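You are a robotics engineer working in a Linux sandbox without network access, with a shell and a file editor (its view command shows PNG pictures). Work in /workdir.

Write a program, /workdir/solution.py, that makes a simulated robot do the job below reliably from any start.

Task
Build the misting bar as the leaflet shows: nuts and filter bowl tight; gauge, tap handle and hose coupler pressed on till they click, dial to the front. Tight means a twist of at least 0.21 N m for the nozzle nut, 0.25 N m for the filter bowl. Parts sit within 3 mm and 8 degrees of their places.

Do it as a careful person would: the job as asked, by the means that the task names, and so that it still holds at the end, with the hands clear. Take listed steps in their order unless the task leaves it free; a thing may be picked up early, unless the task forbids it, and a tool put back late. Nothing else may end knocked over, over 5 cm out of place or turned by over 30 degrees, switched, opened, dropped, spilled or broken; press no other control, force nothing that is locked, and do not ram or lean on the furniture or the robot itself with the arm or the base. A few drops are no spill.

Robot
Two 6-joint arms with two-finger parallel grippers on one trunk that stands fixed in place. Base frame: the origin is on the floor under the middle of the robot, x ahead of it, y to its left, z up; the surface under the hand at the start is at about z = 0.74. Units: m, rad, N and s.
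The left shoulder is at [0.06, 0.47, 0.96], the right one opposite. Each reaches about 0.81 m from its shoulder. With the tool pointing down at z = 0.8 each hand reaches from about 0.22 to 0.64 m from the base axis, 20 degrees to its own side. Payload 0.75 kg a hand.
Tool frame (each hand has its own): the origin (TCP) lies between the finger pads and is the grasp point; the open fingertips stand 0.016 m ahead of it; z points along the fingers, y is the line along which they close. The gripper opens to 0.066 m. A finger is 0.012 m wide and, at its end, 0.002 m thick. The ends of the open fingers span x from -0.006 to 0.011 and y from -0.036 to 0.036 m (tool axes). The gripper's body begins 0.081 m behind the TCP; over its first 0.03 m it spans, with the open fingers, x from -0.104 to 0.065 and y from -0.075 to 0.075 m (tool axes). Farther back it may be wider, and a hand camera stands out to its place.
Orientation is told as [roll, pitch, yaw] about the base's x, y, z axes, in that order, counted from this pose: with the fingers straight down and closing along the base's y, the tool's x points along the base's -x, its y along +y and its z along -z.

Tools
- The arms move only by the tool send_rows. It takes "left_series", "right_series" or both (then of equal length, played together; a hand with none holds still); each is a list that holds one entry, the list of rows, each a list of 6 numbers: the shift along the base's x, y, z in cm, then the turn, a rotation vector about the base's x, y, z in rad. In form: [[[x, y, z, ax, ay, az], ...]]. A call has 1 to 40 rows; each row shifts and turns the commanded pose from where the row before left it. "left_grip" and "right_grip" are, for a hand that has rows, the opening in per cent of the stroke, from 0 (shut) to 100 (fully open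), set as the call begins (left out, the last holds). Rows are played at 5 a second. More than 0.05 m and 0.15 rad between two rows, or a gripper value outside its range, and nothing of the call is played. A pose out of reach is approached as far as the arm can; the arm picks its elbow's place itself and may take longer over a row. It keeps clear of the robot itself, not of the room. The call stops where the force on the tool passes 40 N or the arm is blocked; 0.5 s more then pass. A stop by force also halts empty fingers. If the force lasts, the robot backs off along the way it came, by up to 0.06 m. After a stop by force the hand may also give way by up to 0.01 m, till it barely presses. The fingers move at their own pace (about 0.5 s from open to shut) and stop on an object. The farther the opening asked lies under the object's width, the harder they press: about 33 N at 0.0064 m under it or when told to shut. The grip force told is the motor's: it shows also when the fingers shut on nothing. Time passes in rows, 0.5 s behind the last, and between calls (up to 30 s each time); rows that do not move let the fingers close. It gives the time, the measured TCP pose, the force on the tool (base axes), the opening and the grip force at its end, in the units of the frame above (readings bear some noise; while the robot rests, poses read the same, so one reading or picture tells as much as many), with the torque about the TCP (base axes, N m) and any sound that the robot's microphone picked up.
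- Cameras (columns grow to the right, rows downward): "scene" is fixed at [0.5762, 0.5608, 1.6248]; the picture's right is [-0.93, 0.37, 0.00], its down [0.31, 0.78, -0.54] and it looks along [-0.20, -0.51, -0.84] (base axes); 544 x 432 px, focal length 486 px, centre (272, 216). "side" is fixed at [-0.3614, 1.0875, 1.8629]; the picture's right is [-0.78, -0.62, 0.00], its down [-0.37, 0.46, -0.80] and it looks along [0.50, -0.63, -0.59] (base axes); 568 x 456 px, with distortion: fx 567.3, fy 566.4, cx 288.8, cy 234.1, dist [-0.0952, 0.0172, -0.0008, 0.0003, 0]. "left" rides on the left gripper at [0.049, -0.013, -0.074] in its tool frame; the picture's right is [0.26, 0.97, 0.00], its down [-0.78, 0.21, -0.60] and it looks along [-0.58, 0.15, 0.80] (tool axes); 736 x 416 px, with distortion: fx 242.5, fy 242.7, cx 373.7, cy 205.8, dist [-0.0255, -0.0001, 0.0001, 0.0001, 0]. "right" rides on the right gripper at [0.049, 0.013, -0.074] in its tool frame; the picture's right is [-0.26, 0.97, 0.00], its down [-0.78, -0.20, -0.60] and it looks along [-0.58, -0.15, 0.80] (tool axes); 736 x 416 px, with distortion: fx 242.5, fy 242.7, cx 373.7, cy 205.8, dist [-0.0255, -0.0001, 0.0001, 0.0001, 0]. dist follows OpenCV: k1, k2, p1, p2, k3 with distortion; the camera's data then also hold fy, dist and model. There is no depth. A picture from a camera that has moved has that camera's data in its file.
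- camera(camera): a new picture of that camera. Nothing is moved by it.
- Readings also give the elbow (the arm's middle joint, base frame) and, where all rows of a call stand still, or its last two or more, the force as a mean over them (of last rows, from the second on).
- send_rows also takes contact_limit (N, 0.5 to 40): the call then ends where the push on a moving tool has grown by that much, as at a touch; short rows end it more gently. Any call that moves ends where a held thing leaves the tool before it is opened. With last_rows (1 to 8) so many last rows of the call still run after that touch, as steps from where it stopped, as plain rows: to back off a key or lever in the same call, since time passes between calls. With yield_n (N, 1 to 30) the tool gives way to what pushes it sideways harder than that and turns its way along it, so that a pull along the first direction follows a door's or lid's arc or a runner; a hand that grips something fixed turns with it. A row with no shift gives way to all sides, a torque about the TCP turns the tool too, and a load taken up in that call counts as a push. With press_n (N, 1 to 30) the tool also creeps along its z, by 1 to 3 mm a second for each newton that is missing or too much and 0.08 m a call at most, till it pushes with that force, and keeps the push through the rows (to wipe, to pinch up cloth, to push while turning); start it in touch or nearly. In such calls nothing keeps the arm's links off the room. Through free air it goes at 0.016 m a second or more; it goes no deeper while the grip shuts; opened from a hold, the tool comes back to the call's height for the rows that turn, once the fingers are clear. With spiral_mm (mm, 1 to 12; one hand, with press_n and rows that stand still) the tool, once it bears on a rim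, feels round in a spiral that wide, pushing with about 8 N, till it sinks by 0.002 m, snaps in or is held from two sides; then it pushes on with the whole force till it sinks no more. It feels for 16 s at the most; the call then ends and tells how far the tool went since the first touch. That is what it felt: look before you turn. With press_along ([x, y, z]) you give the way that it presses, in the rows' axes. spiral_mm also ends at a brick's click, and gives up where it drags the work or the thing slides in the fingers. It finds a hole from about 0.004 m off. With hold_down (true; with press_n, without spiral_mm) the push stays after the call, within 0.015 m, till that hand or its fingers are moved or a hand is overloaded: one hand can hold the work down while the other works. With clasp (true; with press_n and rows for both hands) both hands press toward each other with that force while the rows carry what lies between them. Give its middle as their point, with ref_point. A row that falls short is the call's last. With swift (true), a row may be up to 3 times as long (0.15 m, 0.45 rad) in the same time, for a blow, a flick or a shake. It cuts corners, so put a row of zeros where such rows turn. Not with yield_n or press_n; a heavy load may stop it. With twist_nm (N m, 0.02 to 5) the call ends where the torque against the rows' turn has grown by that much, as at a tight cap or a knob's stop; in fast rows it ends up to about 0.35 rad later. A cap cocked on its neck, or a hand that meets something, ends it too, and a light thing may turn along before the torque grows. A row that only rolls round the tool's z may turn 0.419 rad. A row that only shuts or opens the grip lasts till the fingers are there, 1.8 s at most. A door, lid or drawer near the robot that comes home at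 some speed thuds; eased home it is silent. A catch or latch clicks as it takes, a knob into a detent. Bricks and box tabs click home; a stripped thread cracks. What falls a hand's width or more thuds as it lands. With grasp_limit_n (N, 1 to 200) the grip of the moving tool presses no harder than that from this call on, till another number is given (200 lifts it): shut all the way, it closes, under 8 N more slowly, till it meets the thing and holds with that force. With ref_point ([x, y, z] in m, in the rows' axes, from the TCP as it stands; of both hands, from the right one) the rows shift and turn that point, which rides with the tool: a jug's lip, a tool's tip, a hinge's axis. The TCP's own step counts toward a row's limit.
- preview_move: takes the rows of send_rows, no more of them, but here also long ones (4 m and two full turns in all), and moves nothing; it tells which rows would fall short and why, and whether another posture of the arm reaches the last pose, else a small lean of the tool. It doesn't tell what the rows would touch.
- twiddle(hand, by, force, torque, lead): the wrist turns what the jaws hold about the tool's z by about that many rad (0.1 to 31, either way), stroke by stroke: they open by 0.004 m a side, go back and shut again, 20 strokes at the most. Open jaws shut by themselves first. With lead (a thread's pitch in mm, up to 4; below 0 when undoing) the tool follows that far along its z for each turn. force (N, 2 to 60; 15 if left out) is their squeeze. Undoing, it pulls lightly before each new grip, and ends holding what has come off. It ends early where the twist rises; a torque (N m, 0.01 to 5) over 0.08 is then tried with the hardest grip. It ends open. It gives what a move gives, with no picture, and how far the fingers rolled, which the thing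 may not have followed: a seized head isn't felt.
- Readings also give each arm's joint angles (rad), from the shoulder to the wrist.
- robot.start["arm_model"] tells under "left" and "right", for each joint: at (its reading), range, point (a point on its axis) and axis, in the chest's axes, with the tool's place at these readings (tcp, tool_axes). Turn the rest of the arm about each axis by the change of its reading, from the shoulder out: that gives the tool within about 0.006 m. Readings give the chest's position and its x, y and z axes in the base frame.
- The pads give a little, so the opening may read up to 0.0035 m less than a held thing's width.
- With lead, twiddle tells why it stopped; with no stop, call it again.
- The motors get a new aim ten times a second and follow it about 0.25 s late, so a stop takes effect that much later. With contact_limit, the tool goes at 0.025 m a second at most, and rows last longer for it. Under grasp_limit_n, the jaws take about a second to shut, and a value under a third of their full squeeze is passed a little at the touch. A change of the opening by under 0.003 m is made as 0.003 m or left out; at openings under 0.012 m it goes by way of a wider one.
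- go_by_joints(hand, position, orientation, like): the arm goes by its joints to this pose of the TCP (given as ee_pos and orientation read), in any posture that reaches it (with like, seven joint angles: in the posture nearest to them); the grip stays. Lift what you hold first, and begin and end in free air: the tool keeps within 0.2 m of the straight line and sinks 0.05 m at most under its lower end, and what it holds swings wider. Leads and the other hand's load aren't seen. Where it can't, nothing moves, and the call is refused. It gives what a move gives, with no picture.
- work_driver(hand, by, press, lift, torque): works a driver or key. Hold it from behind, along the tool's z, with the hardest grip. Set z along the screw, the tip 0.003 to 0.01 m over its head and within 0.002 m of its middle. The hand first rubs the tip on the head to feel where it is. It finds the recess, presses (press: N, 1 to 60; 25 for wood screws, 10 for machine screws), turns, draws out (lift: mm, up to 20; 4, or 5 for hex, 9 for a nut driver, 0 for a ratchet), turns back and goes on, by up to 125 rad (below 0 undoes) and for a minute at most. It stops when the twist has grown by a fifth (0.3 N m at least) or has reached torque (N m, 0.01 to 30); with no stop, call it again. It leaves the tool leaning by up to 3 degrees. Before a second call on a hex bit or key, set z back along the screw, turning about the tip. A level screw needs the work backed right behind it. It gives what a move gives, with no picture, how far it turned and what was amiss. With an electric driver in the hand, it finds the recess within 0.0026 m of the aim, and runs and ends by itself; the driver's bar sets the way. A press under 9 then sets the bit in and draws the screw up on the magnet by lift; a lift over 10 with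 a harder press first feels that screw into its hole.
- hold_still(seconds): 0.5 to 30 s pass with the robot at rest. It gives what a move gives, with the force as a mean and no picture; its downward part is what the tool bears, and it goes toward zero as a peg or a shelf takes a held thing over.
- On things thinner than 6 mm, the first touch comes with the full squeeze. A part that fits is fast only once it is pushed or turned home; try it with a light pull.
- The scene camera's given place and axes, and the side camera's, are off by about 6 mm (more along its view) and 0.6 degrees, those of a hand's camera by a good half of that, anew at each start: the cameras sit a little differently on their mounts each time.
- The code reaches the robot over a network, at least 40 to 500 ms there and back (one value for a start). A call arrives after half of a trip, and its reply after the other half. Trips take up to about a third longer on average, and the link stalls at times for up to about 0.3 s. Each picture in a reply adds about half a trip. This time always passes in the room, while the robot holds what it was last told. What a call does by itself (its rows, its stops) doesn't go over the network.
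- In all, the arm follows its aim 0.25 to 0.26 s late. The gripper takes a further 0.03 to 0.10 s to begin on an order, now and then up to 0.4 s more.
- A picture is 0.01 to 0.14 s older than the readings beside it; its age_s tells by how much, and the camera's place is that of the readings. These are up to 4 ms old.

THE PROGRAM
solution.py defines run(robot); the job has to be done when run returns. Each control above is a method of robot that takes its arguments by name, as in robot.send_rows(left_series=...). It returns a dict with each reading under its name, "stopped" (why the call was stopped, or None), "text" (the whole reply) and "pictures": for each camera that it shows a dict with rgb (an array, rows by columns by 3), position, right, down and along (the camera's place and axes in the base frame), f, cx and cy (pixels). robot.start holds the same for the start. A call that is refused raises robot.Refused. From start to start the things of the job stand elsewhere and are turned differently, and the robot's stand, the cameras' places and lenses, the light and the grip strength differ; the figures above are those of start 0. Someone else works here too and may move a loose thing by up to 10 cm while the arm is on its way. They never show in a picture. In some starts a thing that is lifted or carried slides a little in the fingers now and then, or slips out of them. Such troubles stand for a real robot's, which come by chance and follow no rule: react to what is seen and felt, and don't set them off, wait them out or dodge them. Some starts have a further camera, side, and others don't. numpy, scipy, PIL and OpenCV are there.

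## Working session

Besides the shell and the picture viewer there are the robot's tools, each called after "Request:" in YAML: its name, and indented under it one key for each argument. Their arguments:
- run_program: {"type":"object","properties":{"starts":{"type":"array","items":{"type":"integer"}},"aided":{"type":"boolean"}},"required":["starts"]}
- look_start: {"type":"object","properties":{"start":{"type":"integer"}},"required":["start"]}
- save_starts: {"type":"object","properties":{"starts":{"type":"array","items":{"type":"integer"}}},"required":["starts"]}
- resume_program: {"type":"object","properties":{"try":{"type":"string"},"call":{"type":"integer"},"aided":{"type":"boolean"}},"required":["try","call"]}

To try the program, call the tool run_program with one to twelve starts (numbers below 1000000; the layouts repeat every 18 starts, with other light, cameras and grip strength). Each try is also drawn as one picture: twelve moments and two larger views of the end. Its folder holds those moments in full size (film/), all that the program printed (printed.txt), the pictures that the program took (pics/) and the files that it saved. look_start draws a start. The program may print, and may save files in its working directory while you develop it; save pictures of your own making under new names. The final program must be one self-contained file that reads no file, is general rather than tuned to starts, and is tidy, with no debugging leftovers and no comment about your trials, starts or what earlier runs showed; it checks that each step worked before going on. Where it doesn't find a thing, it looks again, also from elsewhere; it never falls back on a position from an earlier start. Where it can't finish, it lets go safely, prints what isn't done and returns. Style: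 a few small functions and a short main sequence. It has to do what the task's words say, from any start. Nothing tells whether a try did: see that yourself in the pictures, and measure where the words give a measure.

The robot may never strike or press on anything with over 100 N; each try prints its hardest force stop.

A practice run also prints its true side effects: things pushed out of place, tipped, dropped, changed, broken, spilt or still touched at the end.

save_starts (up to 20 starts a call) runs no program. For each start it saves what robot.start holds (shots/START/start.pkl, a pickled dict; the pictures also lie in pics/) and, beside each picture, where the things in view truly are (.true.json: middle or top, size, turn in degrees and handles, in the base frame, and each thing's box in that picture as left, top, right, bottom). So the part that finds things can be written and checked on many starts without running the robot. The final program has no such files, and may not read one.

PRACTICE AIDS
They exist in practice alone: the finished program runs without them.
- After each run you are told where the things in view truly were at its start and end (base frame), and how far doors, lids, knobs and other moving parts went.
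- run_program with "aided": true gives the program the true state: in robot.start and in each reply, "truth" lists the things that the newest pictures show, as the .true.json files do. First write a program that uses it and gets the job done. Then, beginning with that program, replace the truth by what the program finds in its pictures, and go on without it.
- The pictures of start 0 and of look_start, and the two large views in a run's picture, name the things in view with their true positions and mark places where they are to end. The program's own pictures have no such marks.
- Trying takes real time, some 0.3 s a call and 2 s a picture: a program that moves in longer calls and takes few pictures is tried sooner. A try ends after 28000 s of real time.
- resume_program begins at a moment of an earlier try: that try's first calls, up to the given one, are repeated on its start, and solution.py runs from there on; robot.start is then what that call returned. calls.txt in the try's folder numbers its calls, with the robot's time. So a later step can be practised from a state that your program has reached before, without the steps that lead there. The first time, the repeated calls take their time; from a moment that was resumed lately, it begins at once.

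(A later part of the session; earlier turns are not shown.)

Request:
run_program:
  starts: [90,91,92,93,94,95,96,97,98,99,100,101]

```text
start 90: the program ran to its end; ended at 2577 s after 1353 calls; force stops 0; side effects: none; picture: runs/032_start90/film.png
truly, at the start (base frame, m): misting manifold middle [0.545, -0.08, 0.78], turned -90.0 degrees; tip strainer middle [0.39, 0.259, 0.762], turned 159.0 degrees; misting nozzle middle [0.377, 0.158, 0.76], turned -176.0 degrees; tip strainer middle [0.437, 0.237, 0.76], turned 154.0 degrees; misting nozzle middle [0.431, 0.154, 0.76], turned -37.0 degrees; tip strainer middle [0.565, 0.238, 0.761], turned 68.0 degrees; misting nozzle middle [0.361, 0.212, 0.76], turned -118.0 degrees; tip strainer middle [0.647, 0.194, 0.762], turned 134.0 degrees; misting nozzle middle [0.591, 0.298, 0.76], turned 14.0 degrees; sealing ring middle [0.515, -0.38, 0.759], turned -90.0 degrees; filter screen middle [0.583, -0.562, 0.767], turned 117.0 degrees; nozzle nut middle [0.432, 0.356, 0.761], turned -164.0 degrees; nozzle nut middle [0.48, 0.322, 0.761], turned -90.0 degrees; nozzle nut middle [0.54, 0.322, 0.761], turned -90.0 degrees; nozzle nut middle [0.638, 0.312, 0.761], turned 12.0 degrees; filter bowl middle [0.637, -0.355, 0.776], turned 174.0 degrees
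truly, at the end (base frame, m): misting manifold middle [0.544, -0.08, 0.78], turned -90.0 degrees; tip strainer middle [0.544, 0.132, 0.803], turned 162.0 degrees; misting nozzle middle [0.544, 0.017, 0.823], turned -74.0 degrees; tip strainer middle [0.544, -0.042, 0.803], turned 4.0 degrees; misting nozzle middle [0.544, -0.042, 0.823], turned -128.0 degrees; tip strainer middle [0.543, 0.074, 0.803], turned -61.0 degrees; misting nozzle middle [0.544, 0.132, 0.823], turned -77.0 degrees; tip strainer middle [0.544, 0.017, 0.803], turned 119.0 degrees; misting nozzle middle [0.544, 0.074, 0.823], turned -18.0 degrees; sealing ring middle [0.544, -0.115, 0.796], turned -63.0 degrees; filter screen middle [0.544, -0.114, 0.821], turned 148.0 degrees; nozzle nut middle [0.544, -0.042, 0.811], turned -83.0 degrees; nozzle nut middle [0.544, 0.016, 0.811], turned -23.0 degrees; nozzle nut middle [0.543, 0.132, 0.811], turned -137.0 degrees; nozzle nut middle [0.544, 0.074, 0.811], turned -40.0 degrees; filter bowl middle [0.544, -0.115, 0.826], turned -179.0 degrees
the orange nozzle is not where it was seen
the right arm was stopped: stopped in row 4 (right hand): the held thing left the tool; the commanded pose is now the measured one
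the gauge did not stay as it was set down
no gauge is to be seen
no gauge is to be seen
no gauge is to be seen
the gauge is not where it was seen
no gauge is to be seen
no gauge is to be seen
no gauge is to be seen
no gauge is to be seen
no gauge is to be seen
the gauge is not where it was seen
no gauge is to be seen
no gauge is to be seen
Not done: gauge, tap handle, hose coupler

start 91: the program ran to its end; ended at 1603 s after 945 calls; force stops 0; side effects: none; picture: runs/032_start91/film.png
truly, at the start (base frame, m): misting manifold middle [0.498, -0.021, 0.78], turned -90.0 degrees; tip strainer middle [0.354, 0.295, 0.762], turned -147.0 degrees; misting nozzle middle [0.472, 0.288, 0.76], turned -99.0 degrees; tip strainer middle [0.597, 0.305, 0.762], turned 137.0 degrees; misting nozzle middle [0.411, 0.23, 0.76], turned 1.0 degrees; tip strainer middle [0.326, 0.353, 0.762], turned 107.0 degrees; misting nozzle middle [0.513, 0.298, 0.76], turned -48.0 degrees; tip strainer middle [0.594, 0.234, 0.762], turned -72.0 degrees; misting nozzle middle [0.449, 0.389, 0.76], turned 113.0 degrees; sealing ring middle [0.471, -0.322, 0.759], turned -90.0 degrees; filter screen middle [0.571, -0.503, 0.767], turned -98.0 degrees; nozzle nut middle [0.332, 0.4, 0.761], turned -59.0 degrees; nozzle nut middle [0.303, 0.291, 0.761], turned -110.0 degrees; nozzle nut middle [0.501, 0.376, 0.761], turned -172.0 degrees; nozzle nut middle [0.582, 0.385, 0.761], turned -30.0 degrees; filter bowl middle [0.59, -0.34, 0.776], turned 79.0 degrees
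truly, at the end (base frame, m): misting manifold middle [0.497, -0.021, 0.78], turned -89.0 degrees; tip strainer middle [0.495, 0.133, 0.803], turned -118.0 degrees; misting nozzle middle [0.495, 0.075, 0.823], turned -56.0 degrees; tip strainer middle [0.495, 0.075, 0.803], turned 106.0 degrees; misting nozzle middle [0.497, 0.017, 0.823], turned 43.0 degrees; tip strainer middle [0.494, 0.191, 0.803], turned 106.0 degrees; misting nozzle middle [0.494, 0.19, 0.823], turned 11.0 degrees; tip strainer middle [0.497, 0.017, 0.803], turned -89.0 degrees; misting nozzle middle [0.495, 0.133, 0.823], turned 96.0 degrees; sealing ring middle [0.497, -0.056, 0.796], turned -32.0 degrees; filter screen middle [0.498, -0.056, 0.821], turned -53.0 degrees; nozzle nut middle [0.494, 0.191, 0.811], turned -89.0 degrees; nozzle nut middle [0.496, 0.017, 0.811], turned 3.0 degrees; nozzle nut middle [0.495, 0.133, 0.811], turned 157.0 degrees; nozzle nut middle [0.496, 0.075, 0.811], turned -49.0 degrees; filter bowl middle [0.497, -0.056, 0.826], turned 102.0 degrees
The misting bar is built.

start 92: the program ran to its end; ended at 2251 s after 1129 calls; force stops 0; side effects: none; picture: runs/032_start92/film.png
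truly, at the start (base frame, m): misting manifold middle [0.495, -0.08, 0.78], turned -90.0 degrees; tip strainer middle [0.346, 0.163, 0.762], turned -74.0 degrees; misting nozzle middle [0.324, 0.311, 0.76], turned 91.0 degrees; tip strainer middle [0.512, 0.241, 0.762], turned 154.0 degrees; misting nozzle middle [0.6, 0.232, 0.76], turned 37.0 degrees; tip strainer middle [0.596, 0.184, 0.762], turned -159.0 degrees; misting nozzle middle [0.319, 0.27, 0.76], turned -158.0 degrees; tip strainer middle [0.473, 0.238, 0.76], turned 67.0 degrees; misting nozzle middle [0.519, 0.298, 0.756], turned 173.0 degrees; sealing ring middle [0.465, -0.38, 0.759], turned -90.0 degrees; filter screen middle [0.521, -0.542, 0.767], turned 62.0 degrees; nozzle nut middle [0.315, 0.21, 0.761], turned -162.0 degrees; nozzle nut middle [0.434, 0.313, 0.761], turned 25.0 degrees; nozzle nut middle [0.49, 0.322, 0.761], turned -90.0 degrees; nozzle nut middle [0.599, 0.292, 0.761], turned 12.0 degrees; filter bowl middle [0.324, -0.367, 0.776], turned 178.0 degrees
truly, at the end (base frame, m): misting manifold middle [0.491, -0.08, 0.78], turned -89.0 degrees; tip strainer middle [0.488, 0.132, 0.803], turned -60.0 degrees; misting nozzle middle [0.488, 0.132, 0.823], turned 89.0 degrees; tip strainer middle [0.489, 0.073, 0.803], turned 170.0 degrees; misting nozzle middle [0.489, 0.074, 0.823], turned 21.0 degrees; tip strainer middle [0.49, 0.016, 0.803], turned -175.0 degrees; misting nozzle middle [0.49, 0.016, 0.823], turned -26.0 degrees; tip strainer middle [0.491, -0.042, 0.803], turned -61.0 degrees; misting nozzle middle [0.491, -0.042, 0.823], turned 96.0 degrees; sealing ring middle [0.465, -0.38, 0.759], turned -90.0 degrees; filter screen middle [0.521, -0.542, 0.767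], turned 62.0 degrees; nozzle nut middle [0.488, 0.132, 0.811], turned -178.0 degrees; nozzle nut middle [0.489, 0.074, 0.811], turned -22.0 degrees; nozzle nut middle [0.491, -0.042, 0.811], turned -60.0 degrees; nozzle nut middle [0.49, 0.016, 0.811], turned -39.0 degrees; filter bowl middle [0.324, -0.367, 0.776], turned 178.0 degrees
the nozzle nut does not sit in its place
the nozzle nut does not sit in its place
the nozzle nut does not sit in its place
the nozzle nut does not sit in its place
the nozzle nut does not sit in its place
the nozzle nut does not sit in its place
the nozzle nut does not sit in its place
the nozzle nut does not sit in its place
the nozzle nut does not sit in its place
the nozzle nut does not sit in its place
the nozzle nut does not sit in its place
the nozzle nut does not sit in its place
the nozzle nut does not sit in its place
the nozzle nut does not sit in its place
Not done: nozzle nut, sealing ring, filter screen, filter bowl, gauge, tap handle, hose coupler

start 93: the program ran to its end; ended at 2316 s after 1279 calls; force stops 0; side effects: none; picture: runs/032_start93/film.png
truly, at the start (base frame, m): misting manifold middle [0.545, -0.03, 0.78], turned -90.0 degrees; tip strainer middle [0.404, 0.221, 0.762], turned 38.0 degrees; misting nozzle middle [0.404, 0.279, 0.759], turned -51.0 degrees; tip strainer middle [0.373, 0.344, 0.762], turned -154.0 degrees; misting nozzle middle [0.463, 0.216, 0.76], turned 15.0 degrees; tip strainer middle [0.497, 0.292, 0.762], turned -52.0 degrees; misting nozzle middle [0.645, 0.241, 0.76], turned 137.0 degrees; tip strainer middle [0.64, 0.382, 0.762], turned 82.0 degrees; misting nozzle middle [0.626, 0.333, 0.76], turned 125.0 degrees; sealing ring middle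 [0.515, -0.33, 0.759], turned -90.0 degrees; filter screen middle [0.514, -0.516, 0.767], turned 108.0 degrees; nozzle nut middle [0.42, 0.372, 0.761], turned -90.0 degrees; nozzle nut middle [0.359, 0.273, 0.761], turned -171.0 degrees; nozzle nut middle [0.54, 0.372, 0.761], turned -90.0 degrees; nozzle nut middle [0.472, 0.355, 0.761], turned -68.0 degrees; filter bowl middle [0.641, -0.303, 0.776], turned 168.0 degrees
truly, at the end (base frame, m): misting manifold middle [0.543, -0.03, 0.78], turned -90.0 degrees; tip strainer middle [0.543, 0.066, 0.803], turned 66.0 degrees; misting nozzle middle [0.543, 0.066, 0.823], turned 2.0 degrees; tip strainer middle [0.543, 0.183, 0.803], turned -64.0 degrees; misting nozzle middle [0.542, 0.125, 0.823], turned 46.0 degrees; tip strainer middle [0.542, 0.125, 0.803], turned 132.0 degrees; misting nozzle middle [0.543, 0.182, 0.823], turned 137.0 degrees; tip strainer middle [0.543, 0.009, 0.803], turned 118.0 degrees; misting nozzle middle [0.543, 0.009, 0.823], turned 47.0 degrees; sealing ring middle [0.543, -0.064, 0.796], turned -44.0 degrees; filter screen middle [0.543, -0.064, 0.821], turned -177.0 degrees; nozzle nut middle [0.543, 0.124, 0.811], turned -123.0 degrees; nozzle nut middle [0.543, 0.008, 0.811], turned 44.0 degrees; nozzle nut middle [0.542, 0.182, 0.811], turned -119.0 degrees; nozzle nut middle [0.543, 0.066, 0.811], turned -90.0 degrees; filter bowl middle [0.543, -0.065, 0.826], turned -171.0 degrees
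the tip strainer is not where it was seen
the tip strainer is not where it was seen
no grasp gets at the orange nozzle
no grasp gets at the orange nozzle
the left arm was stopped: stopped in row 17 (left hand): the held thing left the tool; the commanded pose is now the measured one
the gauge does not go in
The misting bar is built.

start 94: the program ran to its end; ended at 1665 s after 813 calls; force stops 0; side effects: none; picture: runs/032_start94/film.png
truly, at the start (base frame, m): misting manifold middle [0.445, -0.03, 0.78], turned -90.0 degrees; tip strainer middle [0.31, 0.409, 0.762], turned 147.0 degrees; misting nozzle middle [0.269, 0.406, 0.76], turned 122.0 degrees; tip strainer middle [0.296, 0.283, 0.762], turned -10.0 degrees; misting nozzle middle [0.276, 0.359, 0.76], turned 93.0 degrees; tip strainer middle [0.296, 0.33, 0.762], turned -10.0 degrees; misting nozzle middle [0.535, 0.313, 0.76], turned -36.0 degrees; tip strainer middle [0.329, 0.223, 0.762], turned 79.0 degrees; misting nozzle middle [0.536, 0.203, 0.76], turned -18.0 degrees; sealing ring middle [0.415, -0.33, 0.759], turned -90.0 degrees; filter screen middle [0.454, -0.396, 0.775], turned -80.0 degrees; nozzle nut middle [0.273, 0.212, 0.761], turned 58.0 degrees; nozzle nut middle [0.38, 0.372, 0.761], turned -90.0 degrees; nozzle nut middle [0.44, 0.372, 0.761], turned -90.0 degrees; nozzle nut middle [0.5, 0.372, 0.761], turned -90.0 degrees; filter bowl middle [0.318, -0.261, 0.776], turned -177.0 degrees
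truly, at the end (base frame, m): misting manifold middle [0.444, -0.029, 0.78], turned -90.0 degrees; tip strainer middle [0.444, 0.125, 0.803], turned 117.0 degrees; misting nozzle middle [0.444, 0.183, 0.823], turned 104.0 degrees; tip strainer middle [0.443, 0.067, 0.803], turned -9.0 degrees; misting nozzle middle [0.443, 0.125, 0.823], turned 76.0 degrees; tip strainer middle [0.444, 0.183, 0.803], turned -11.0 degrees; misting nozzle middle [0.443, 0.067, 0.823], turned -81.0 degrees; tip strainer middle [0.444, 0.008, 0.803], turned 107.0 degrees; misting nozzle middle [0.444, 0.009, 0.823], turned -21.0 degrees; sealing ring middle [0.444, -0.065, 0.796], turned -19.0 degrees; filter screen middle [0.444, -0.064, 0.821], turned -50.0 degrees; nozzle nut middle [0.444, 0.067, 0.811], turned 43.0 degrees; nozzle nut middle [0.444, 0.125, 0.811], turned -136.0 degrees; nozzle nut middle [0.443, 0.183, 0.811], turned -135.0 degrees; nozzle nut middle [0.444, 0.009, 0.811], turned -139.0 degrees; filter bowl middle [0.444, -0.064, 0.826], turned 176.0 degrees
The misting bar is built.

start 95: the program ran to its end; ended at 1522 s after 829 calls; force stops 0; side effects: none; picture: runs/032_start95/film.png
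truly, at the start (base frame, m): misting manifold middle [0.445, 0.02, 0.78], turned -90.0 degrees; tip strainer middle [0.531, 0.357, 0.762], turned 106.0 degrees; misting nozzle middle [0.264, 0.417, 0.76], turned 94.0 degrees; tip strainer middle [0.46, 0.413, 0.762], turned 178.0 degrees; misting nozzle middle [0.286, 0.272, 0.76], turned 85.0 degrees; tip strainer middle [0.44, 0.305, 0.765], turned -90.0 degrees; misting nozzle middle [0.279, 0.334, 0.76], turned -73.0 degrees; tip strainer middle [0.5, 0.305, 0.765], turned -90.0 degrees; misting nozzle middle [0.527, 0.399, 0.76], turned -139.0 degrees; sealing ring middle [0.415, -0.28, 0.759], turned -90.0 degrees; filter screen middle [0.446, -0.46, 0.767], turned -138.0 degrees; nozzle nut middle [0.332, 0.272, 0.761], turned 127.0 degrees; nozzle nut middle [0.319, 0.396, 0.761], turned 129.0 degrees; nozzle nut middle [0.463, 0.457, 0.761], turned 60.0 degrees; nozzle nut middle [0.535, 0.444, 0.761], turned -72.0 degrees; filter bowl middle [0.527, -0.237, 0.776], turned -84.0 degrees
truly, at the end (base frame, m): misting manifold middle [0.443, 0.02, 0.78], turned -90.0 degrees; tip strainer middle [0.442, 0.174, 0.803], turned 76.0 degrees; misting nozzle middle [0.442, 0.116, 0.823], turned 123.0 degrees; tip strainer middle [0.442, 0.232, 0.803], turned 164.0 degrees; misting nozzle middle [0.441, 0.174, 0.823], turned 128.0 degrees; tip strainer middle [0.442, 0.116, 0.803], turned -106.0 degrees; misting nozzle middle [0.442, 0.232, 0.823], turned -75.0 degrees; tip strainer middle [0.442, 0.058, 0.803], turned -19.0 degrees; misting nozzle middle [0.442, 0.058, 0.823], turned -171.0 degrees; sealing ring middle [0.443, -0.016, 0.796], turned -50.0 degrees; filter screen middle [0.442, -0.015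, 0.821], turned -92.0 degrees; nozzle nut middle [0.442, 0.116, 0.811], turned 143.0 degrees; nozzle nut middle [0.442, 0.058, 0.811], turned 158.0 degrees; nozzle nut middle [0.441, 0.232, 0.811], turned 14.0 degrees; nozzle nut middle [0.442, 0.174, 0.811], turned -129.0 degrees; filter bowl middle [0.443, -0.015, 0.826], turned -77.0 degrees
the right arm was stopped: stopped in row 8 (right hand): the held thing left the tool; the commanded pose is now the measured one
The misting bar is built.

start 96: the program ran to its end; ended at 1761 s after 902 calls; force stops 0; side effects: none; picture: runs/032_start96/film.png
truly, at the start (base frame, m): misting manifold middle [0.495, -0.03, 0.78], turned -90.0 degrees; tip strainer middle [0.325, 0.332, 0.762], turned 145.0 degrees; misting nozzle middle [0.315, 0.394, 0.76], turned -162.0 degrees; tip strainer middle [0.395, 0.218, 0.756], turned -45.0 degrees; misting nozzle middle [0.582, 0.257, 0.76], turned 30.0 degrees; tip strainer middle [0.363, 0.225, 0.762], turned 171.0 degrees; misting nozzle middle [0.434, 0.405, 0.76], turned -99.0 degrees; tip strainer middle [0.306, 0.233, 0.762], turned 100.0 degrees; misting nozzle middle [0.565, 0.209, 0.76], turned 175.0 degrees; sealing ring middle [0.465, -0.33, 0.759], turned -90.0 degrees; filter screen middle [0.505, -0.41, 0.775], turned 175.0 degrees; nozzle nut middle [0.399, 0.355, 0.761], turned 14.0 degrees; nozzle nut middle [0.509, 0.368, 0.761], turned -158.0 degrees; nozzle nut middle [0.343, 0.284, 0.761], turned -81.0 degrees; nozzle nut middle [0.588, 0.383, 0.761], turned 60.0 degrees; filter bowl middle [0.555, -0.33, 0.776], turned -90.0 degrees
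truly, at the end (base frame, m): misting manifold middle [0.493, -0.029, 0.78], turned -90.0 degrees; tip strainer middle [0.493, 0.125, 0.803], turned 129.0 degrees; misting nozzle middle [0.492, 0.183, 0.823], turned -179.0 degrees; misting nozzle middle [0.493, 0.009, 0.823], turned -2.0 degrees; tip strainer middle [0.493, 0.067, 0.803], turned -144.0 degrees; misting nozzle middle [0.493, 0.067, 0.823], turned -129.0 degrees; tip strainer middle [0.492, 0.182, 0.803], turned 114.0 degrees; misting nozzle middle [0.492, 0.125, 0.823], turned 174.0 degrees; sealing ring middle [0.492, -0.064, 0.796], turned -62.0 degrees; filter screen middle [0.493, -0.063, 0.821], turned -139.0 degrees; nozzle nut middle [0.493, 0.125, 0.811], turned -1.0 degrees; nozzle nut middle [0.492, 0.183, 0.811], turned 157.0 degrees; nozzle nut middle [0.493, 0.009, 0.811], turned -72.0 degrees; nozzle nut middle [0.493, 0.067, 0.811], turned -17.0 degrees; filter bowl middle [0.493, -0.064, 0.826], turned -68.0 degrees; pressure gauge middle [0.494, -0.134, 0.821], turned -90.0 degrees
The misting bar is built.

start 97: the program ran to its end; ended at 1631 s after 886 calls; force stops 0; side effects: none; picture: runs/032_start97/film.png
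truly, at the start (base frame, m): misting manifold middle [0.495, 0.02, 0.78], turned -90.0 degrees; tip strainer middle [0.48, 0.401, 0.762], turned -153.0 degrees; misting nozzle middle [0.321, 0.253, 0.76], turned -92.0 degrees; tip strainer middle [0.321, 0.458, 0.762], turned 46.0 degrees; misting nozzle middle [0.49, 0.362, 0.764], turned -90.0 degrees; tip strainer middle [0.312, 0.314, 0.762], turned -33.0 degrees; misting nozzle middle [0.533, 0.391, 0.76], turned -148.0 degrees; tip strainer middle [0.599, 0.311, 0.762], turned -69.0 degrees; misting nozzle middle [0.6, 0.364, 0.76], turned -5.0 degrees; sealing ring middle [0.465, -0.28, 0.759], turned -90.0 degrees; filter screen middle [0.473, -0.414, 0.775], turned -78.0 degrees; nozzle nut middle [0.374, 0.391, 0.761], turned 56.0 degrees; nozzle nut middle [0.43, 0.422, 0.761], turned -90.0 degrees; nozzle nut middle [0.364, 0.444, 0.761], turned -5.0 degrees; nozzle nut middle [0.554, 0.447, 0.761], turned 77.0 degrees; filter bowl middle [0.555, -0.28, 0.776], turned -90.0 degrees
truly, at the end (base frame, m): misting manifold middle [0.493, 0.021, 0.78], turned -90.0 degrees; tip strainer middle [0.493, 0.234, 0.803], turned -167.0 degrees; misting nozzle middle [0.493, 0.233, 0.823], turned -78.0 degrees; misting nozzle middle [0.493, 0.176, 0.823], turned -128.0 degrees; misting nozzle middle [0.493, 0.117, 0.823], turned -144.0 degrees; tip strainer middle [0.493, 0.059, 0.803], turned -114.0 degrees; misting nozzle middle [0.493, 0.059, 0.823], turned -49.0 degrees; sealing ring middle [0.493, -0.014, 0.796], turned -43.0 degrees; filter screen middle [0.494, -0.013, 0.821], turned -14.0 degrees; nozzle nut middle [0.493, 0.059, 0.811], turned 71.0 degrees; nozzle nut middle [0.493, 0.233,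 0.811], turned -122.0 degrees; nozzle nut middle [0.493, 0.175, 0.811], turned -64.0 degrees; nozzle nut middle [0.493, 0.117, 0.811], turned 31.0 degrees; filter bowl middle [0.494, -0.014, 0.826], turned -69.0 degrees; pressure gauge middle [0.494, -0.084, 0.821], turned -89.0 degrees; tap handle middle [0.494, -0.14, 0.808], turned 90.0 degrees
The misting bar is built.

start 98: the program ran to its end; ended at 1762 s after 912 calls; force stops 0; side effects: none; picture: runs/032_start98/film.png
truly, at the start (base frame, m): misting manifold middle [0.495, 0.07, 0.78], turned -90.0 degrees; tip strainer middle [0.328, 0.378, 0.756], turned 70.0 degrees; misting nozzle middle [0.437, 0.459, 0.76], turned 144.0 degrees; tip strainer middle [0.402, 0.385, 0.762], turned -56.0 degrees; misting nozzle middle [0.501, 0.388, 0.76], turned 143.0 degrees; tip strainer middle [0.305, 0.387, 0.762], turned 101.0 degrees; misting nozzle middle [0.425, 0.504, 0.76], turned -97.0 degrees; tip strainer middle [0.308, 0.462, 0.762], turned 58.0 degrees; misting nozzle middle [0.59, 0.38, 0.76], turned -5.0 degrees; sealing ring middle [0.465, -0.23, 0.759], turned -90.0 degrees; filter screen middle [0.573, -0.353, 0.775], turned -91.0 degrees; nozzle nut middle [0.315, 0.509, 0.761], turned 109.0 degrees; nozzle nut middle [0.499, 0.468, 0.761], turned -148.0 degrees; nozzle nut middle [0.405, 0.301, 0.761], turned 1.0 degrees; nozzle nut middle [0.55, 0.472, 0.761], turned -90.0 degrees; filter bowl middle [0.555, -0.23, 0.776], turned -90.0 degrees
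truly, at the end (base frame, m): misting manifold middle [0.492, 0.071, 0.78], turned -90.0 degrees; tip strainer middle [0.492, 0.109, 0.803], turned -59.0 degrees; misting nozzle middle [0.492, 0.167, 0.823], turned 112.0 degrees; tip strainer middle [0.492, 0.167, 0.803], turned 2.0 degrees; misting nozzle middle [0.491, 0.225, 0.823], turned -161.0 degrees; tip strainer middle [0.491, 0.283, 0.803], turned 84.0 degrees; misting nozzle middle [0.492, 0.283, 0.823], turned -129.0 degrees; tip strainer middle [0.491, 0.225, 0.803], turned 25.0 degrees; misting nozzle middle [0.492, 0.109, 0.823], turned -50.0 degrees; sealing ring middle [0.493, 0.036, 0.796], turned -53.0 degrees; filter screen middle [0.493, 0.036, 0.821], turned -135.0 degrees; nozzle nut middle [0.492, 0.167, 0.811], turned 62.0 degrees; nozzle nut middle [0.491, 0.283, 0.811], turned 165.0 degrees; nozzle nut middle [0.491, 0.225, 0.811], turned -19.0 degrees; nozzle nut middle [0.492, 0.109, 0.811], turned -149.0 degrees; filter bowl middle [0.493, 0.036, 0.826], turned -56.0 degrees
the tap handle is not where it was seen
The misting bar is built.

start 99: the program ran to its end; ended at 1685 s after 964 calls; force stops 0; side effects: none; picture: runs/032_start99/film.png
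truly, at the start (base frame, m): misting manifold middle [0.495, -0.03, 0.78], turned -90.0 degrees; tip strainer middle [0.418, 0.211, 0.762], turned -122.0 degrees; misting nozzle middle [0.426, 0.288, 0.759], turned 146.0 degrees; tip strainer middle [0.451, 0.386, 0.762], turned 41.0 degrees; misting nozzle middle [0.375, 0.214, 0.76], turned -175.0 degrees; tip strainer middle [0.429, 0.338, 0.762], turned 107.0 degrees; misting nozzle middle [0.319, 0.29, 0.76], turned -62.0 degrees; tip strainer middle [0.352, 0.334, 0.762], turned 8.0 degrees; misting nozzle middle [0.34, 0.404, 0.76], turned 32.0 degrees; sealing ring middle [0.465, -0.33, 0.759], turned -90.0 degrees; filter screen middle [0.542, -0.514, 0.767], turned -149.0 degrees; nozzle nut middle [0.312, 0.215, 0.761], turned 33.0 degrees; nozzle nut middle [0.597, 0.325, 0.761], turned -111.0 degrees; nozzle nut middle [0.58, 0.404, 0.761], turned -156.0 degrees; nozzle nut middle [0.387, 0.395, 0.761], turned 136.0 degrees; filter bowl middle [0.293, -0.27, 0.776], turned 143.0 degrees
truly, at the end (base frame, m): misting manifold middle [0.49, -0.029, 0.78], turned -89.0 degrees; tip strainer middle [0.487, 0.124, 0.803], turned -121.0 degrees; misting nozzle middle [0.488, 0.066, 0.823], turned -177.0 degrees; tip strainer middle [0.488, 0.066, 0.803], turned 12.0 degrees; misting nozzle middle [0.487, 0.124, 0.823], turned -145.0 degrees; tip strainer middle [0.486, 0.182, 0.803], turned 89.0 degrees; misting nozzle middle [0.486, 0.182, 0.823], turned -67.0 degrees; tip strainer middle [0.489, 0.008, 0.803], turned -112.0 degrees; misting nozzle middle [0.489, 0.008, 0.823], turned -104.0 degrees; sealing ring middle [0.49, -0.064, 0.796], turned -35.0 degrees; filter screen middle [0.491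, -0.064, 0.821], turned -102.0 degrees; nozzle nut middle [0.486, 0.183, 0.811], turned 32.0 degrees; nozzle nut middle [0.489, 0.009, 0.811], turned -162.0 degrees; nozzle nut middle [0.487, 0.125, 0.811], turned 157.0 degrees; nozzle nut middle [0.488, 0.067, 0.811], turned 57.0 degrees; filter bowl middle [0.491, -0.064, 0.826], turned 135.0 degrees
The misting bar is built.

start 100: the program ran to its end; ended at 1569 s after 862 calls; force stops 0; side effects: none; picture: runs/032_start100/film.png
truly, at the start (base frame, m): misting manifold middle [0.495, -0.03, 0.78], turned -90.0 degrees; tip strainer middle [0.318, 0.202, 0.762], turned 168.0 degrees; misting nozzle middle [0.586, 0.389, 0.76], turned 152.0 degrees; tip strainer middle [0.365, 0.288, 0.761], turned 123.0 degrees; misting nozzle middle [0.357, 0.35, 0.76], turned -164.0 degrees; tip strainer middle [0.538, 0.365, 0.762], turned -70.0 degrees; misting nozzle middle [0.581, 0.276, 0.76], turned -131.0 degrees; tip strainer middle [0.418, 0.38, 0.762], turned -166.0 degrees; misting nozzle middle [0.491, 0.312, 0.764], turned 111.0 degrees; sealing ring middle [0.465, -0.33, 0.759], turned -90.0 degrees; filter screen middle [0.527, -0.396, 0.775], turned -62.0 degrees; nozzle nut middle [0.359, 0.404, 0.761], turned -171.0 degrees; nozzle nut middle [0.303, 0.259, 0.761], turned -106.0 degrees; nozzle nut middle [0.305, 0.362, 0.761], turned -13.0 degrees; nozzle nut middle [0.465, 0.39, 0.761], turned 54.0 degrees; filter bowl middle [0.322, -0.276, 0.776], turned -108.0 degrees
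truly, at the end (base frame, m): misting manifold middle [0.492, -0.028, 0.78], turned -89.0 degrees; tip strainer middle [0.492, 0.009, 0.803], turned 87.0 degrees; misting nozzle middle [0.489, 0.183, 0.823], turned 107.0 degrees; tip strainer middle [0.491, 0.067, 0.803], turned -27.0 degrees; misting nozzle middle [0.49, 0.126, 0.823], turned -178.0 degrees; tip strainer middle [0.49, 0.183, 0.803], turned -85.0 degrees; misting nozzle middle [0.491, 0.067, 0.823], turned -179.0 degrees; misting nozzle middle [0.492, 0.009, 0.823], turned 125.0 degrees; sealing ring middle [0.493, -0.063, 0.796], turned -36.0 degrees; filter screen middle [0.493, -0.064, 0.821], turned -31.0 degrees; nozzle nut middle [0.491, 0.126, 0.811], turned 144.0 degrees; nozzle nut middle [0.491, 0.068, 0.811], turned -93.0 degrees; nozzle nut middle [0.492, 0.01, 0.811], turned 149.0 degrees; nozzle nut middle [0.49, 0.184, 0.811], turned 26.0 degrees; filter bowl middle [0.492, -0.063, 0.826], turned -116.0 degrees; pressure gauge middle [0.493, -0.133, 0.821], turned -89.0 degrees
the tip strainer is not where it was seen
The misting bar is built.

start 101: the program ran to its end; ended at 1749 s after 931 calls; force stops 0; side effects: none; picture: runs/032_start101/film.png
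truly, at the start (base frame, m): misting manifold middle [0.495, 0.02, 0.78], turned -90.0 degrees; tip strainer middle [0.533, 0.429, 0.762], turned -46.0 degrees; misting nozzle middle [0.565, 0.396, 0.756], turned 0.0 degrees; tip strainer middle [0.494, 0.337, 0.76], turned 172.0 degrees; misting nozzle middle [0.427, 0.443, 0.76], turned 175.0 degrees; tip strainer middle [0.579, 0.331, 0.762], turned 108.0 degrees; misting nozzle middle [0.486, 0.419, 0.76], turned 135.0 degrees; tip strainer middle [0.578, 0.266, 0.762], turned 79.0 degrees; misting nozzle middle [0.532, 0.338, 0.759], turned -97.0 degrees; sealing ring middle [0.465, -0.28, 0.759], turned -90.0 degrees; filter screen middle [0.544, -0.455, 0.753], turned 180.0 degrees; nozzle nut middle [0.302, 0.253, 0.761], turned 77.0 degrees; nozzle nut middle [0.317, 0.346, 0.761], turned 8.0 degrees; nozzle nut middle [0.318, 0.405, 0.761], turned 96.0 degrees; nozzle nut middle [0.375, 0.436, 0.761], turned -176.0 degrees; filter bowl middle [0.31, -0.254, 0.776], turned 138.0 degrees
truly, at the end (base frame, m): misting manifold middle [0.493, 0.02, 0.78], turned -90.0 degrees; tip strainer middle [0.492, 0.232, 0.803], turned -61.0 degrees; misting nozzle middle [0.492, 0.116, 0.823], turned -51.0 degrees; tip strainer middle [0.492, 0.058, 0.803], turned 28.0 degrees; misting nozzle middle [0.492, 0.174, 0.823], turned 143.0 degrees; tip strainer middle [0.492, 0.116, 0.803], turned 48.0 degrees; misting nozzle middle [0.491, 0.233, 0.823], turned 119.0 degrees; tip strainer middle [0.492, 0.174, 0.803], turned 64.0 degrees; misting nozzle middle [0.493, 0.058, 0.823], turned 6.0 degrees; sealing ring middle [0.492, -0.014, 0.796], turned -36.0 degrees; filter screen middle [0.494, -0.014, 0.821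], turned -11.0 degrees; nozzle nut middle [0.492, 0.174, 0.811], turned 76.0 degrees; nozzle nut middle [0.493, 0.116, 0.811], turned -21.0 degrees; nozzle nut middle [0.492, 0.232, 0.811], turned 80.0 degrees; nozzle nut middle [0.493, 0.058, 0.811], turned 164.0 degrees; filter bowl middle [0.493, -0.015, 0.826], turned -35.0 degrees
The misting bar is built.
```

View /workdir/runs/032_start90/film.png

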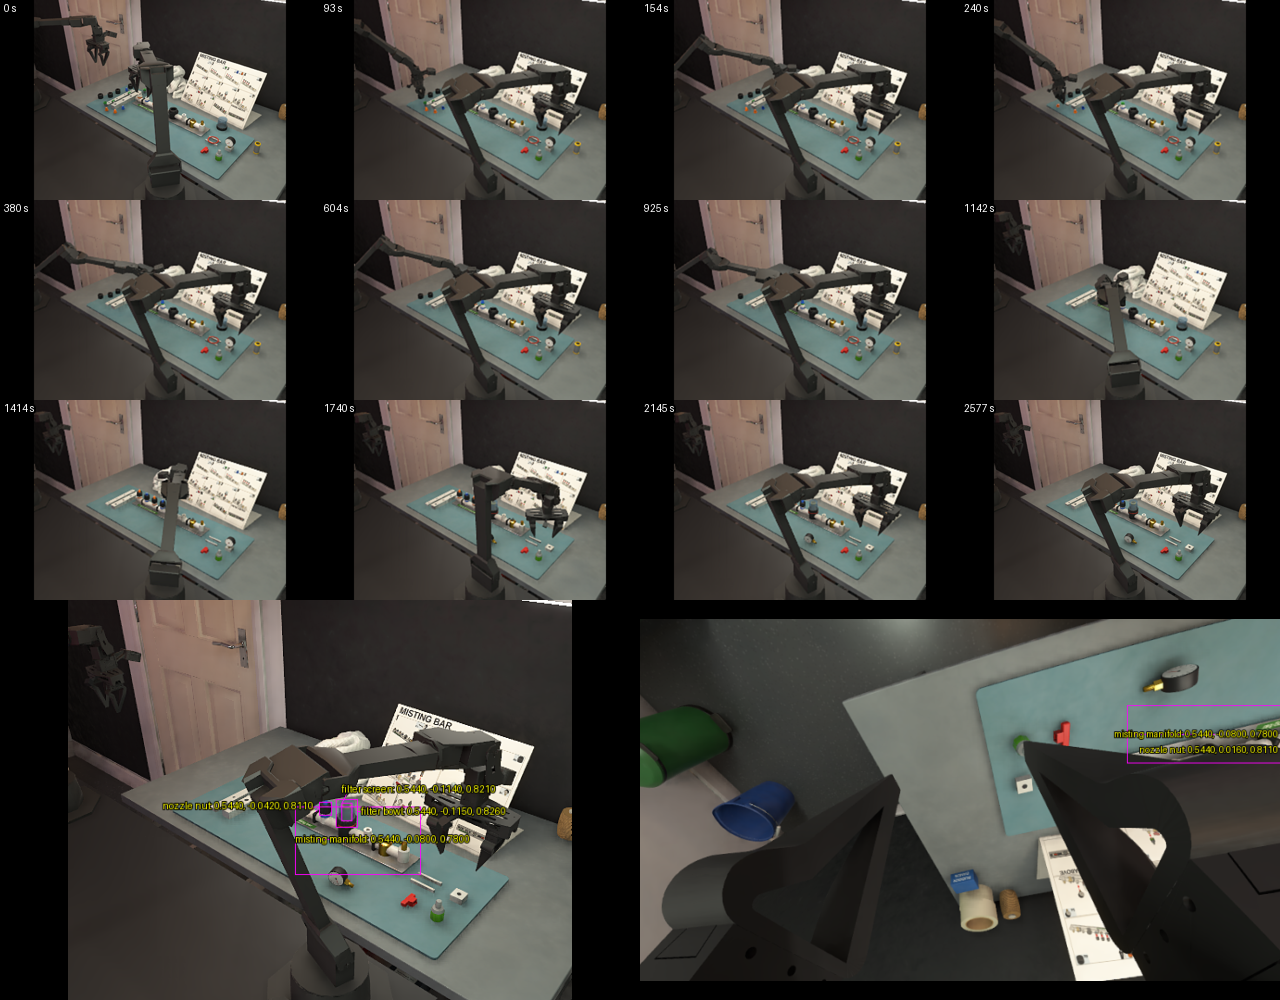

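```bash
cd /workdir; ls runs/032_start90 runs/032_start90/film; ls runs/032_start90/pics | wc -l; ls runs/032_start90/pics | tail -130 | grep png | tr '\n' ' '; grep -n "left the tool" runs/032_start90/calls.txt | cut -c1-200; sed -n 1,3p runs/032_start90/calls.txt | cut -c1-300
```

```text
runs/032_start90:
calls.txt
film
film.png
pics
printed.txt
solution.py

runs/032_start90/film:
00_0s.png
01_93s.png
02_154s.png
03_240s.png
04_380s.png
05_604s.png
06_925s.png
07_1142s.png
08_1414s.png
09_1740s.png
10_2145s.png
11_2577s.png
648
483_left.png 499_left.png 501_left.png 503_left.png 513_left.png 531_left.png 534_left.png 541_left.png 550_left.png 557_left.png 566_left.png 576_left.png 584_left.png 591_left.png 598_left.png 607_left.png 618_left.png 625_left.png 634_left.png 644_left.png 652_left.png 659_left.png 679_left.png 682_left.png 686_left.png 695_left.png 715_left.png 722_right.png 730_right.png 738_right.png 745_right.png 753_right.png 762_right.png 769_right.png 776_right.png 785_right.png 792_right.png 799_right.png 806_right.png 826_right.png 829_right.png 832_right.png 840_right.png 848_right.png 850_right.png 852_right.png 859_right.png 874_right.png 876_right.png 880_right.png 889_right.png 909_right.png 913_right.png 921_right.png 929_right.png 936_right.png 943_right.png 950_right.png 957_right.png 965_right.png 972_right.png 979_right.png 986_right.png 997_right.png 999_right.png 1 3.6 s send_rows
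2 6.4 s send_rows
3 6.5 s camera
```

```bash
cd /workdir; cat > tmp/m.py <<'E'
import sys,glob,cv2,numpy as np
run=sys.argv[1]; names=sys.argv[2].split(','); cols=int(sys.argv[3]) if len(sys.argv)>3 else 3; crop=len(sys.argv)>4
ims=[]
for n in names:
    f=glob.glob(f'/workdir/runs/{run.replace("_","_start")}/pics/{int(n):03d}_*.png')[0]; im=cv2.imread(f)
    im=cv2.resize(im[90:350,240:500],None,fx=2,fy=2,interpolation=cv2.INTER_CUBIC) if crop else cv2.resize(im,(552,312),interpolation=cv2.INTER_AREA)
    cv2.putText(im,n,(4,18),0,.6,(0,255,255),2); ims.append(im)
while len(ims)%cols: ims.append(ims[0]*0)
cv2.imwrite('/workdir/tmp/a.png',np.vstack([np.hstack(ims[i:i+cols]) for i in range(0,len(ims),cols)]))
E
ls runs/032_start90/pics | grep png | sort -n | awk -F_ '$1>985 && $1<1140' | tr '\n' ' '; python tmp/m.py 032_90 $(ls runs/032_start90/pics | grep png | sort -n | awk -F_ '$1>996 {print $1}' | head -18 | paste -sd,) 3
```

```text
986_right.png 997_right.png 999_right.png 1001_right.png 1010_right.png 1012_right.png 1014_right.png 1017_right.png 1019_right.png 1021_right.png 1029_right.png 1035_right.png 1040_right.png 1042_right.png 1044_right.png 1047_right.png 1049_right.png 1051_right.png 1053_right.png 1055_right.png 1057_right.png 1059_right.png 1062_left.png 1064_left.png 1066_left.png 1068_left.png 1070_left.png 1072_left.png 1074_left.png 1076_left.png 1079_right.png 1081_right.png 1084_right.png 1086_right.png 1088_right.png 1090_right.png 1092_right.png 1094_right.png 1097_left.png 1099_left.png 1101_left.png 1103_left.png 1105_left.png 1107_left.png 1109_left.png 1111_left.png 1114_right.png 1116_right.png 1118_right.png 1120_right.png 1122_right.png 1125_right.png 1127_right.png 1129_right.png 1132_left.png 1134_left.png 1136_left.png 1138_left.png 
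```

View /workdir/tmp/a.png

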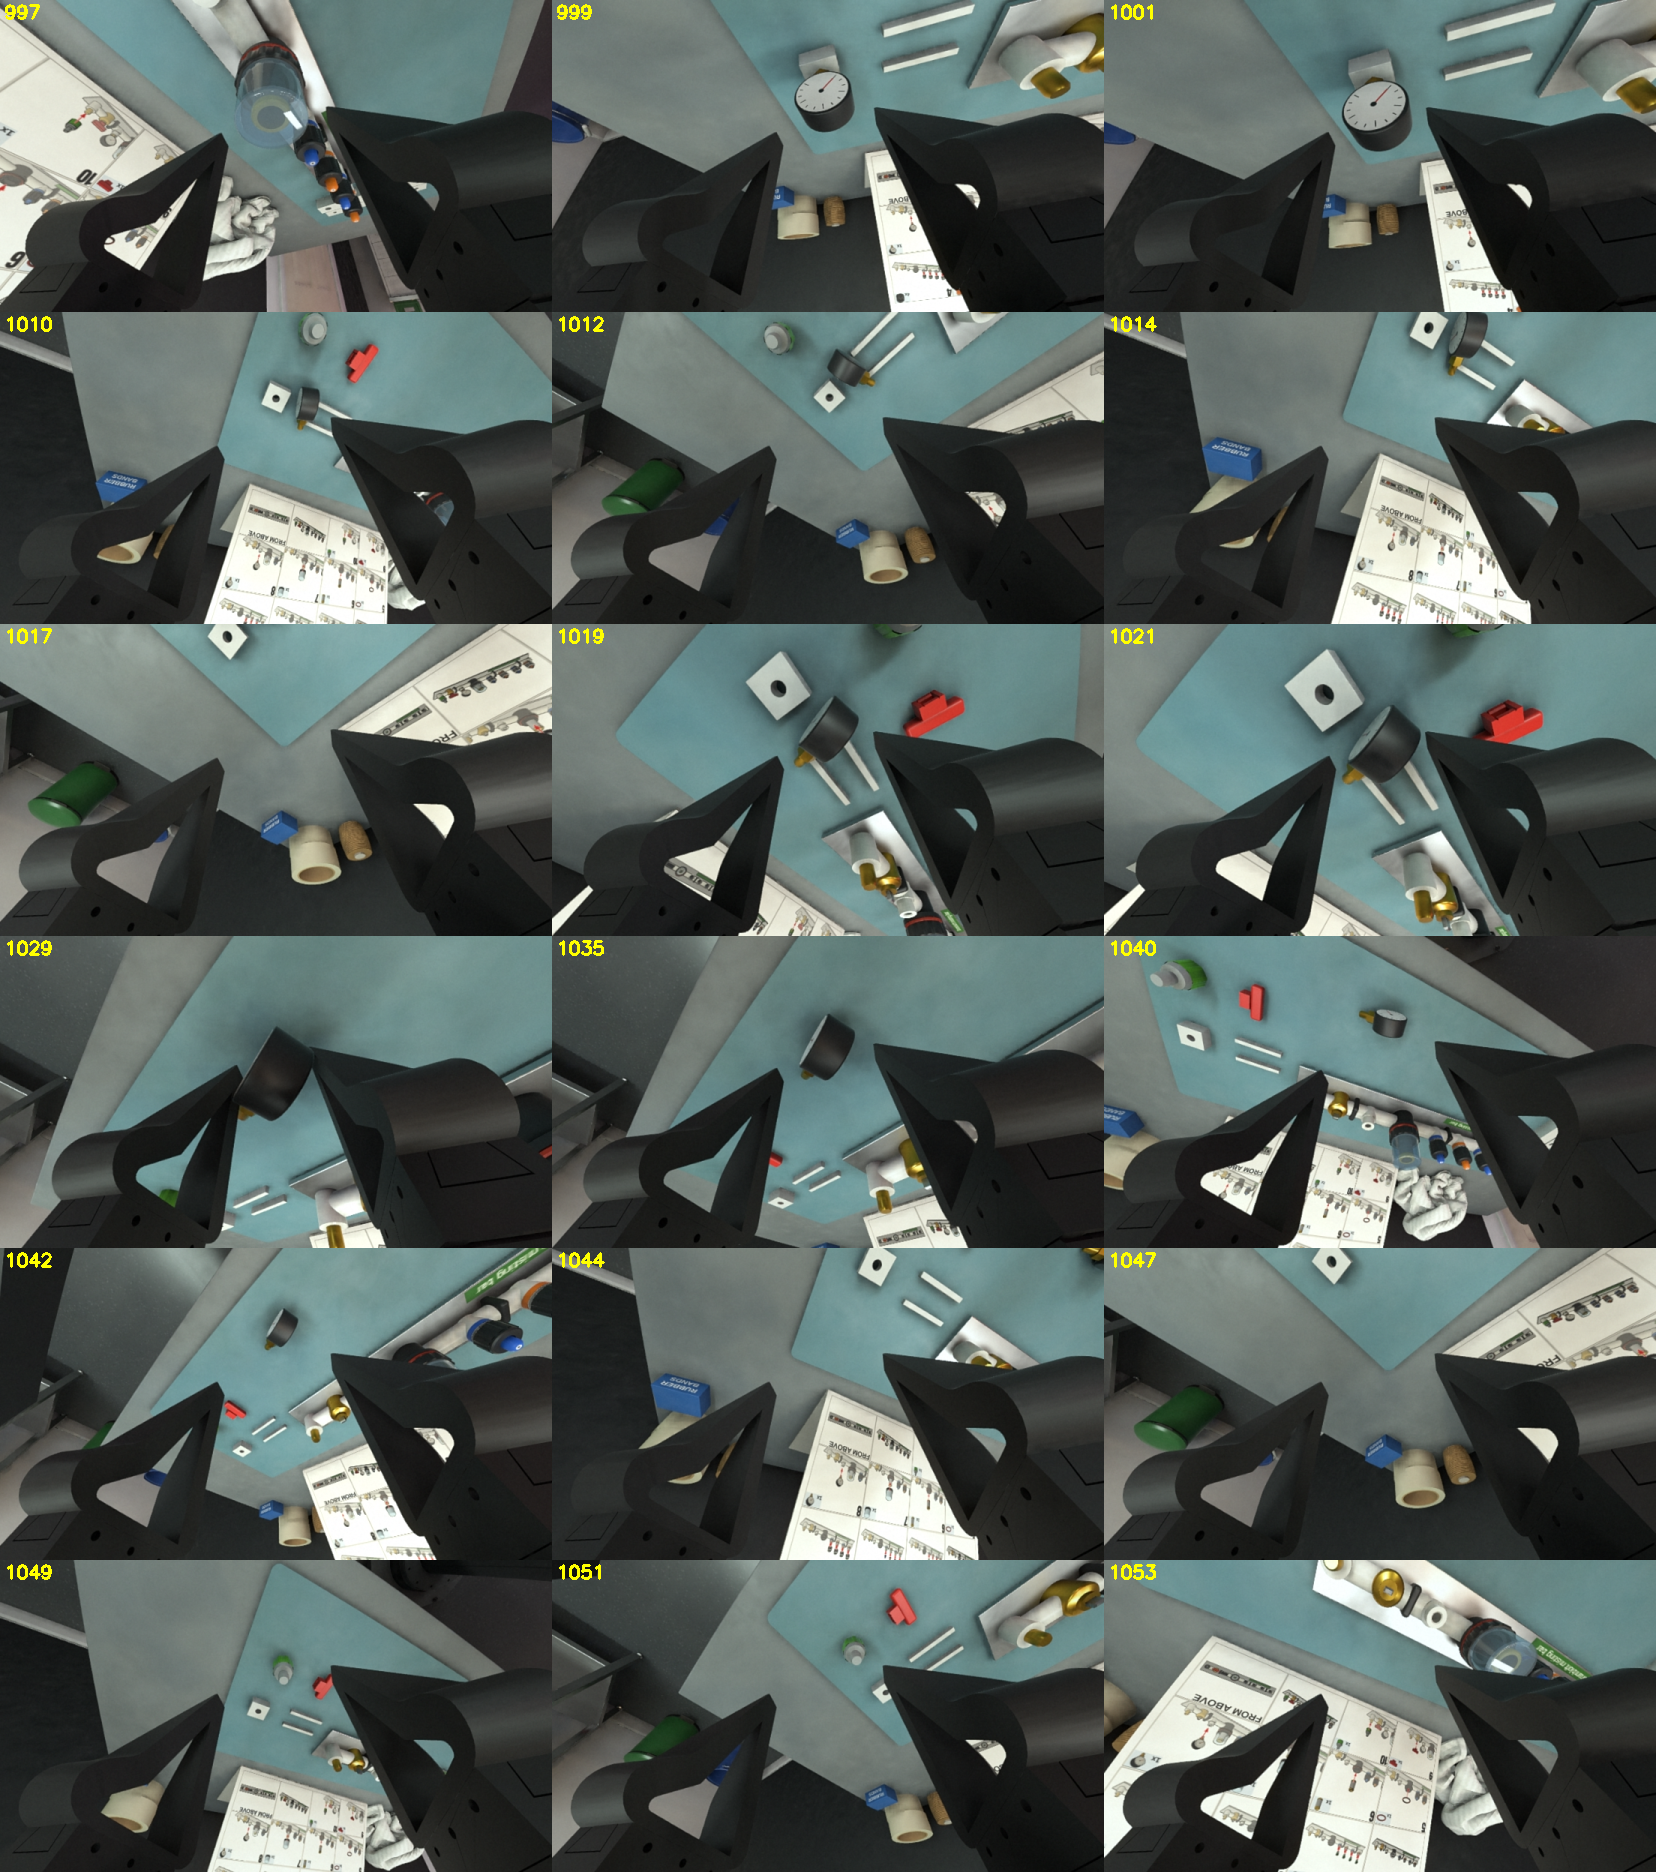

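```bash
cd /workdir; ls runs/032_start92/pics | grep png | sort -n | awk -F_ '$1>480' | tr '\n' ' '; python tmp/m.py 032_92 $(ls runs/032_start92/pics | grep png | sort -n | awk -F_ '$1>500 {print $1}' | tail -15 | paste -sd,) 3
```

```text
482_left.png 489_left.png 496_left.png 507_left.png 509_left.png 511_left.png 518_left.png 537_left.png 542_left.png 549_left.png 556_left.png 563_left.png 571_left.png 578_left.png 587_left.png 594_left.png 605_left.png 612_left.png 619_left.png 628_left.png 644_left.png 646_left.png 648_left.png 656_left.png 674_left.png 679_right.png 687_right.png 694_right.png 704_right.png 711_right.png 721_right.png 728_right.png 735_right.png 742_right.png 749_right.png 757_right.png 765_right.png 775_right.png 781_left.png 783_left.png 788_right.png 796_right.png 808_right.png 814_left.png 816_left.png 821_right.png 831_right.png 847_right.png 853_left.png 855_left.png 860_right.png 868_right.png 881_right.png 887_left.png 889_left.png 895_right.png 903_right.png 911_right.png 917_left.png 919_left.png 924_right.png 931_right.png 938_right.png 945_left.png 947_left.png 951_right.png 961_right.png 970_right.png 976_left.png 978_left.png 983_right.png 992_right.png 1001_right.png 1007_left.png 1009_left.png 1014_right.png 1021_right.png 1036_right.png 1042_left.png 1044_left.png 1050_right.png 1058_right.png 1065_right.png 1071_left.png 1073_left.png 1077_right.png 1087_right.png 1095_right.png 1101_left.png 1103_left.png 1108_right.png 1115_right.png 1125_right.png 1131_left.png 1133_left.png 1138_right.png 1148_right.png 1155_right.png 1161_left.png 1163_left.png 1169_right.png 1178_right.png 1187_right.png 
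```

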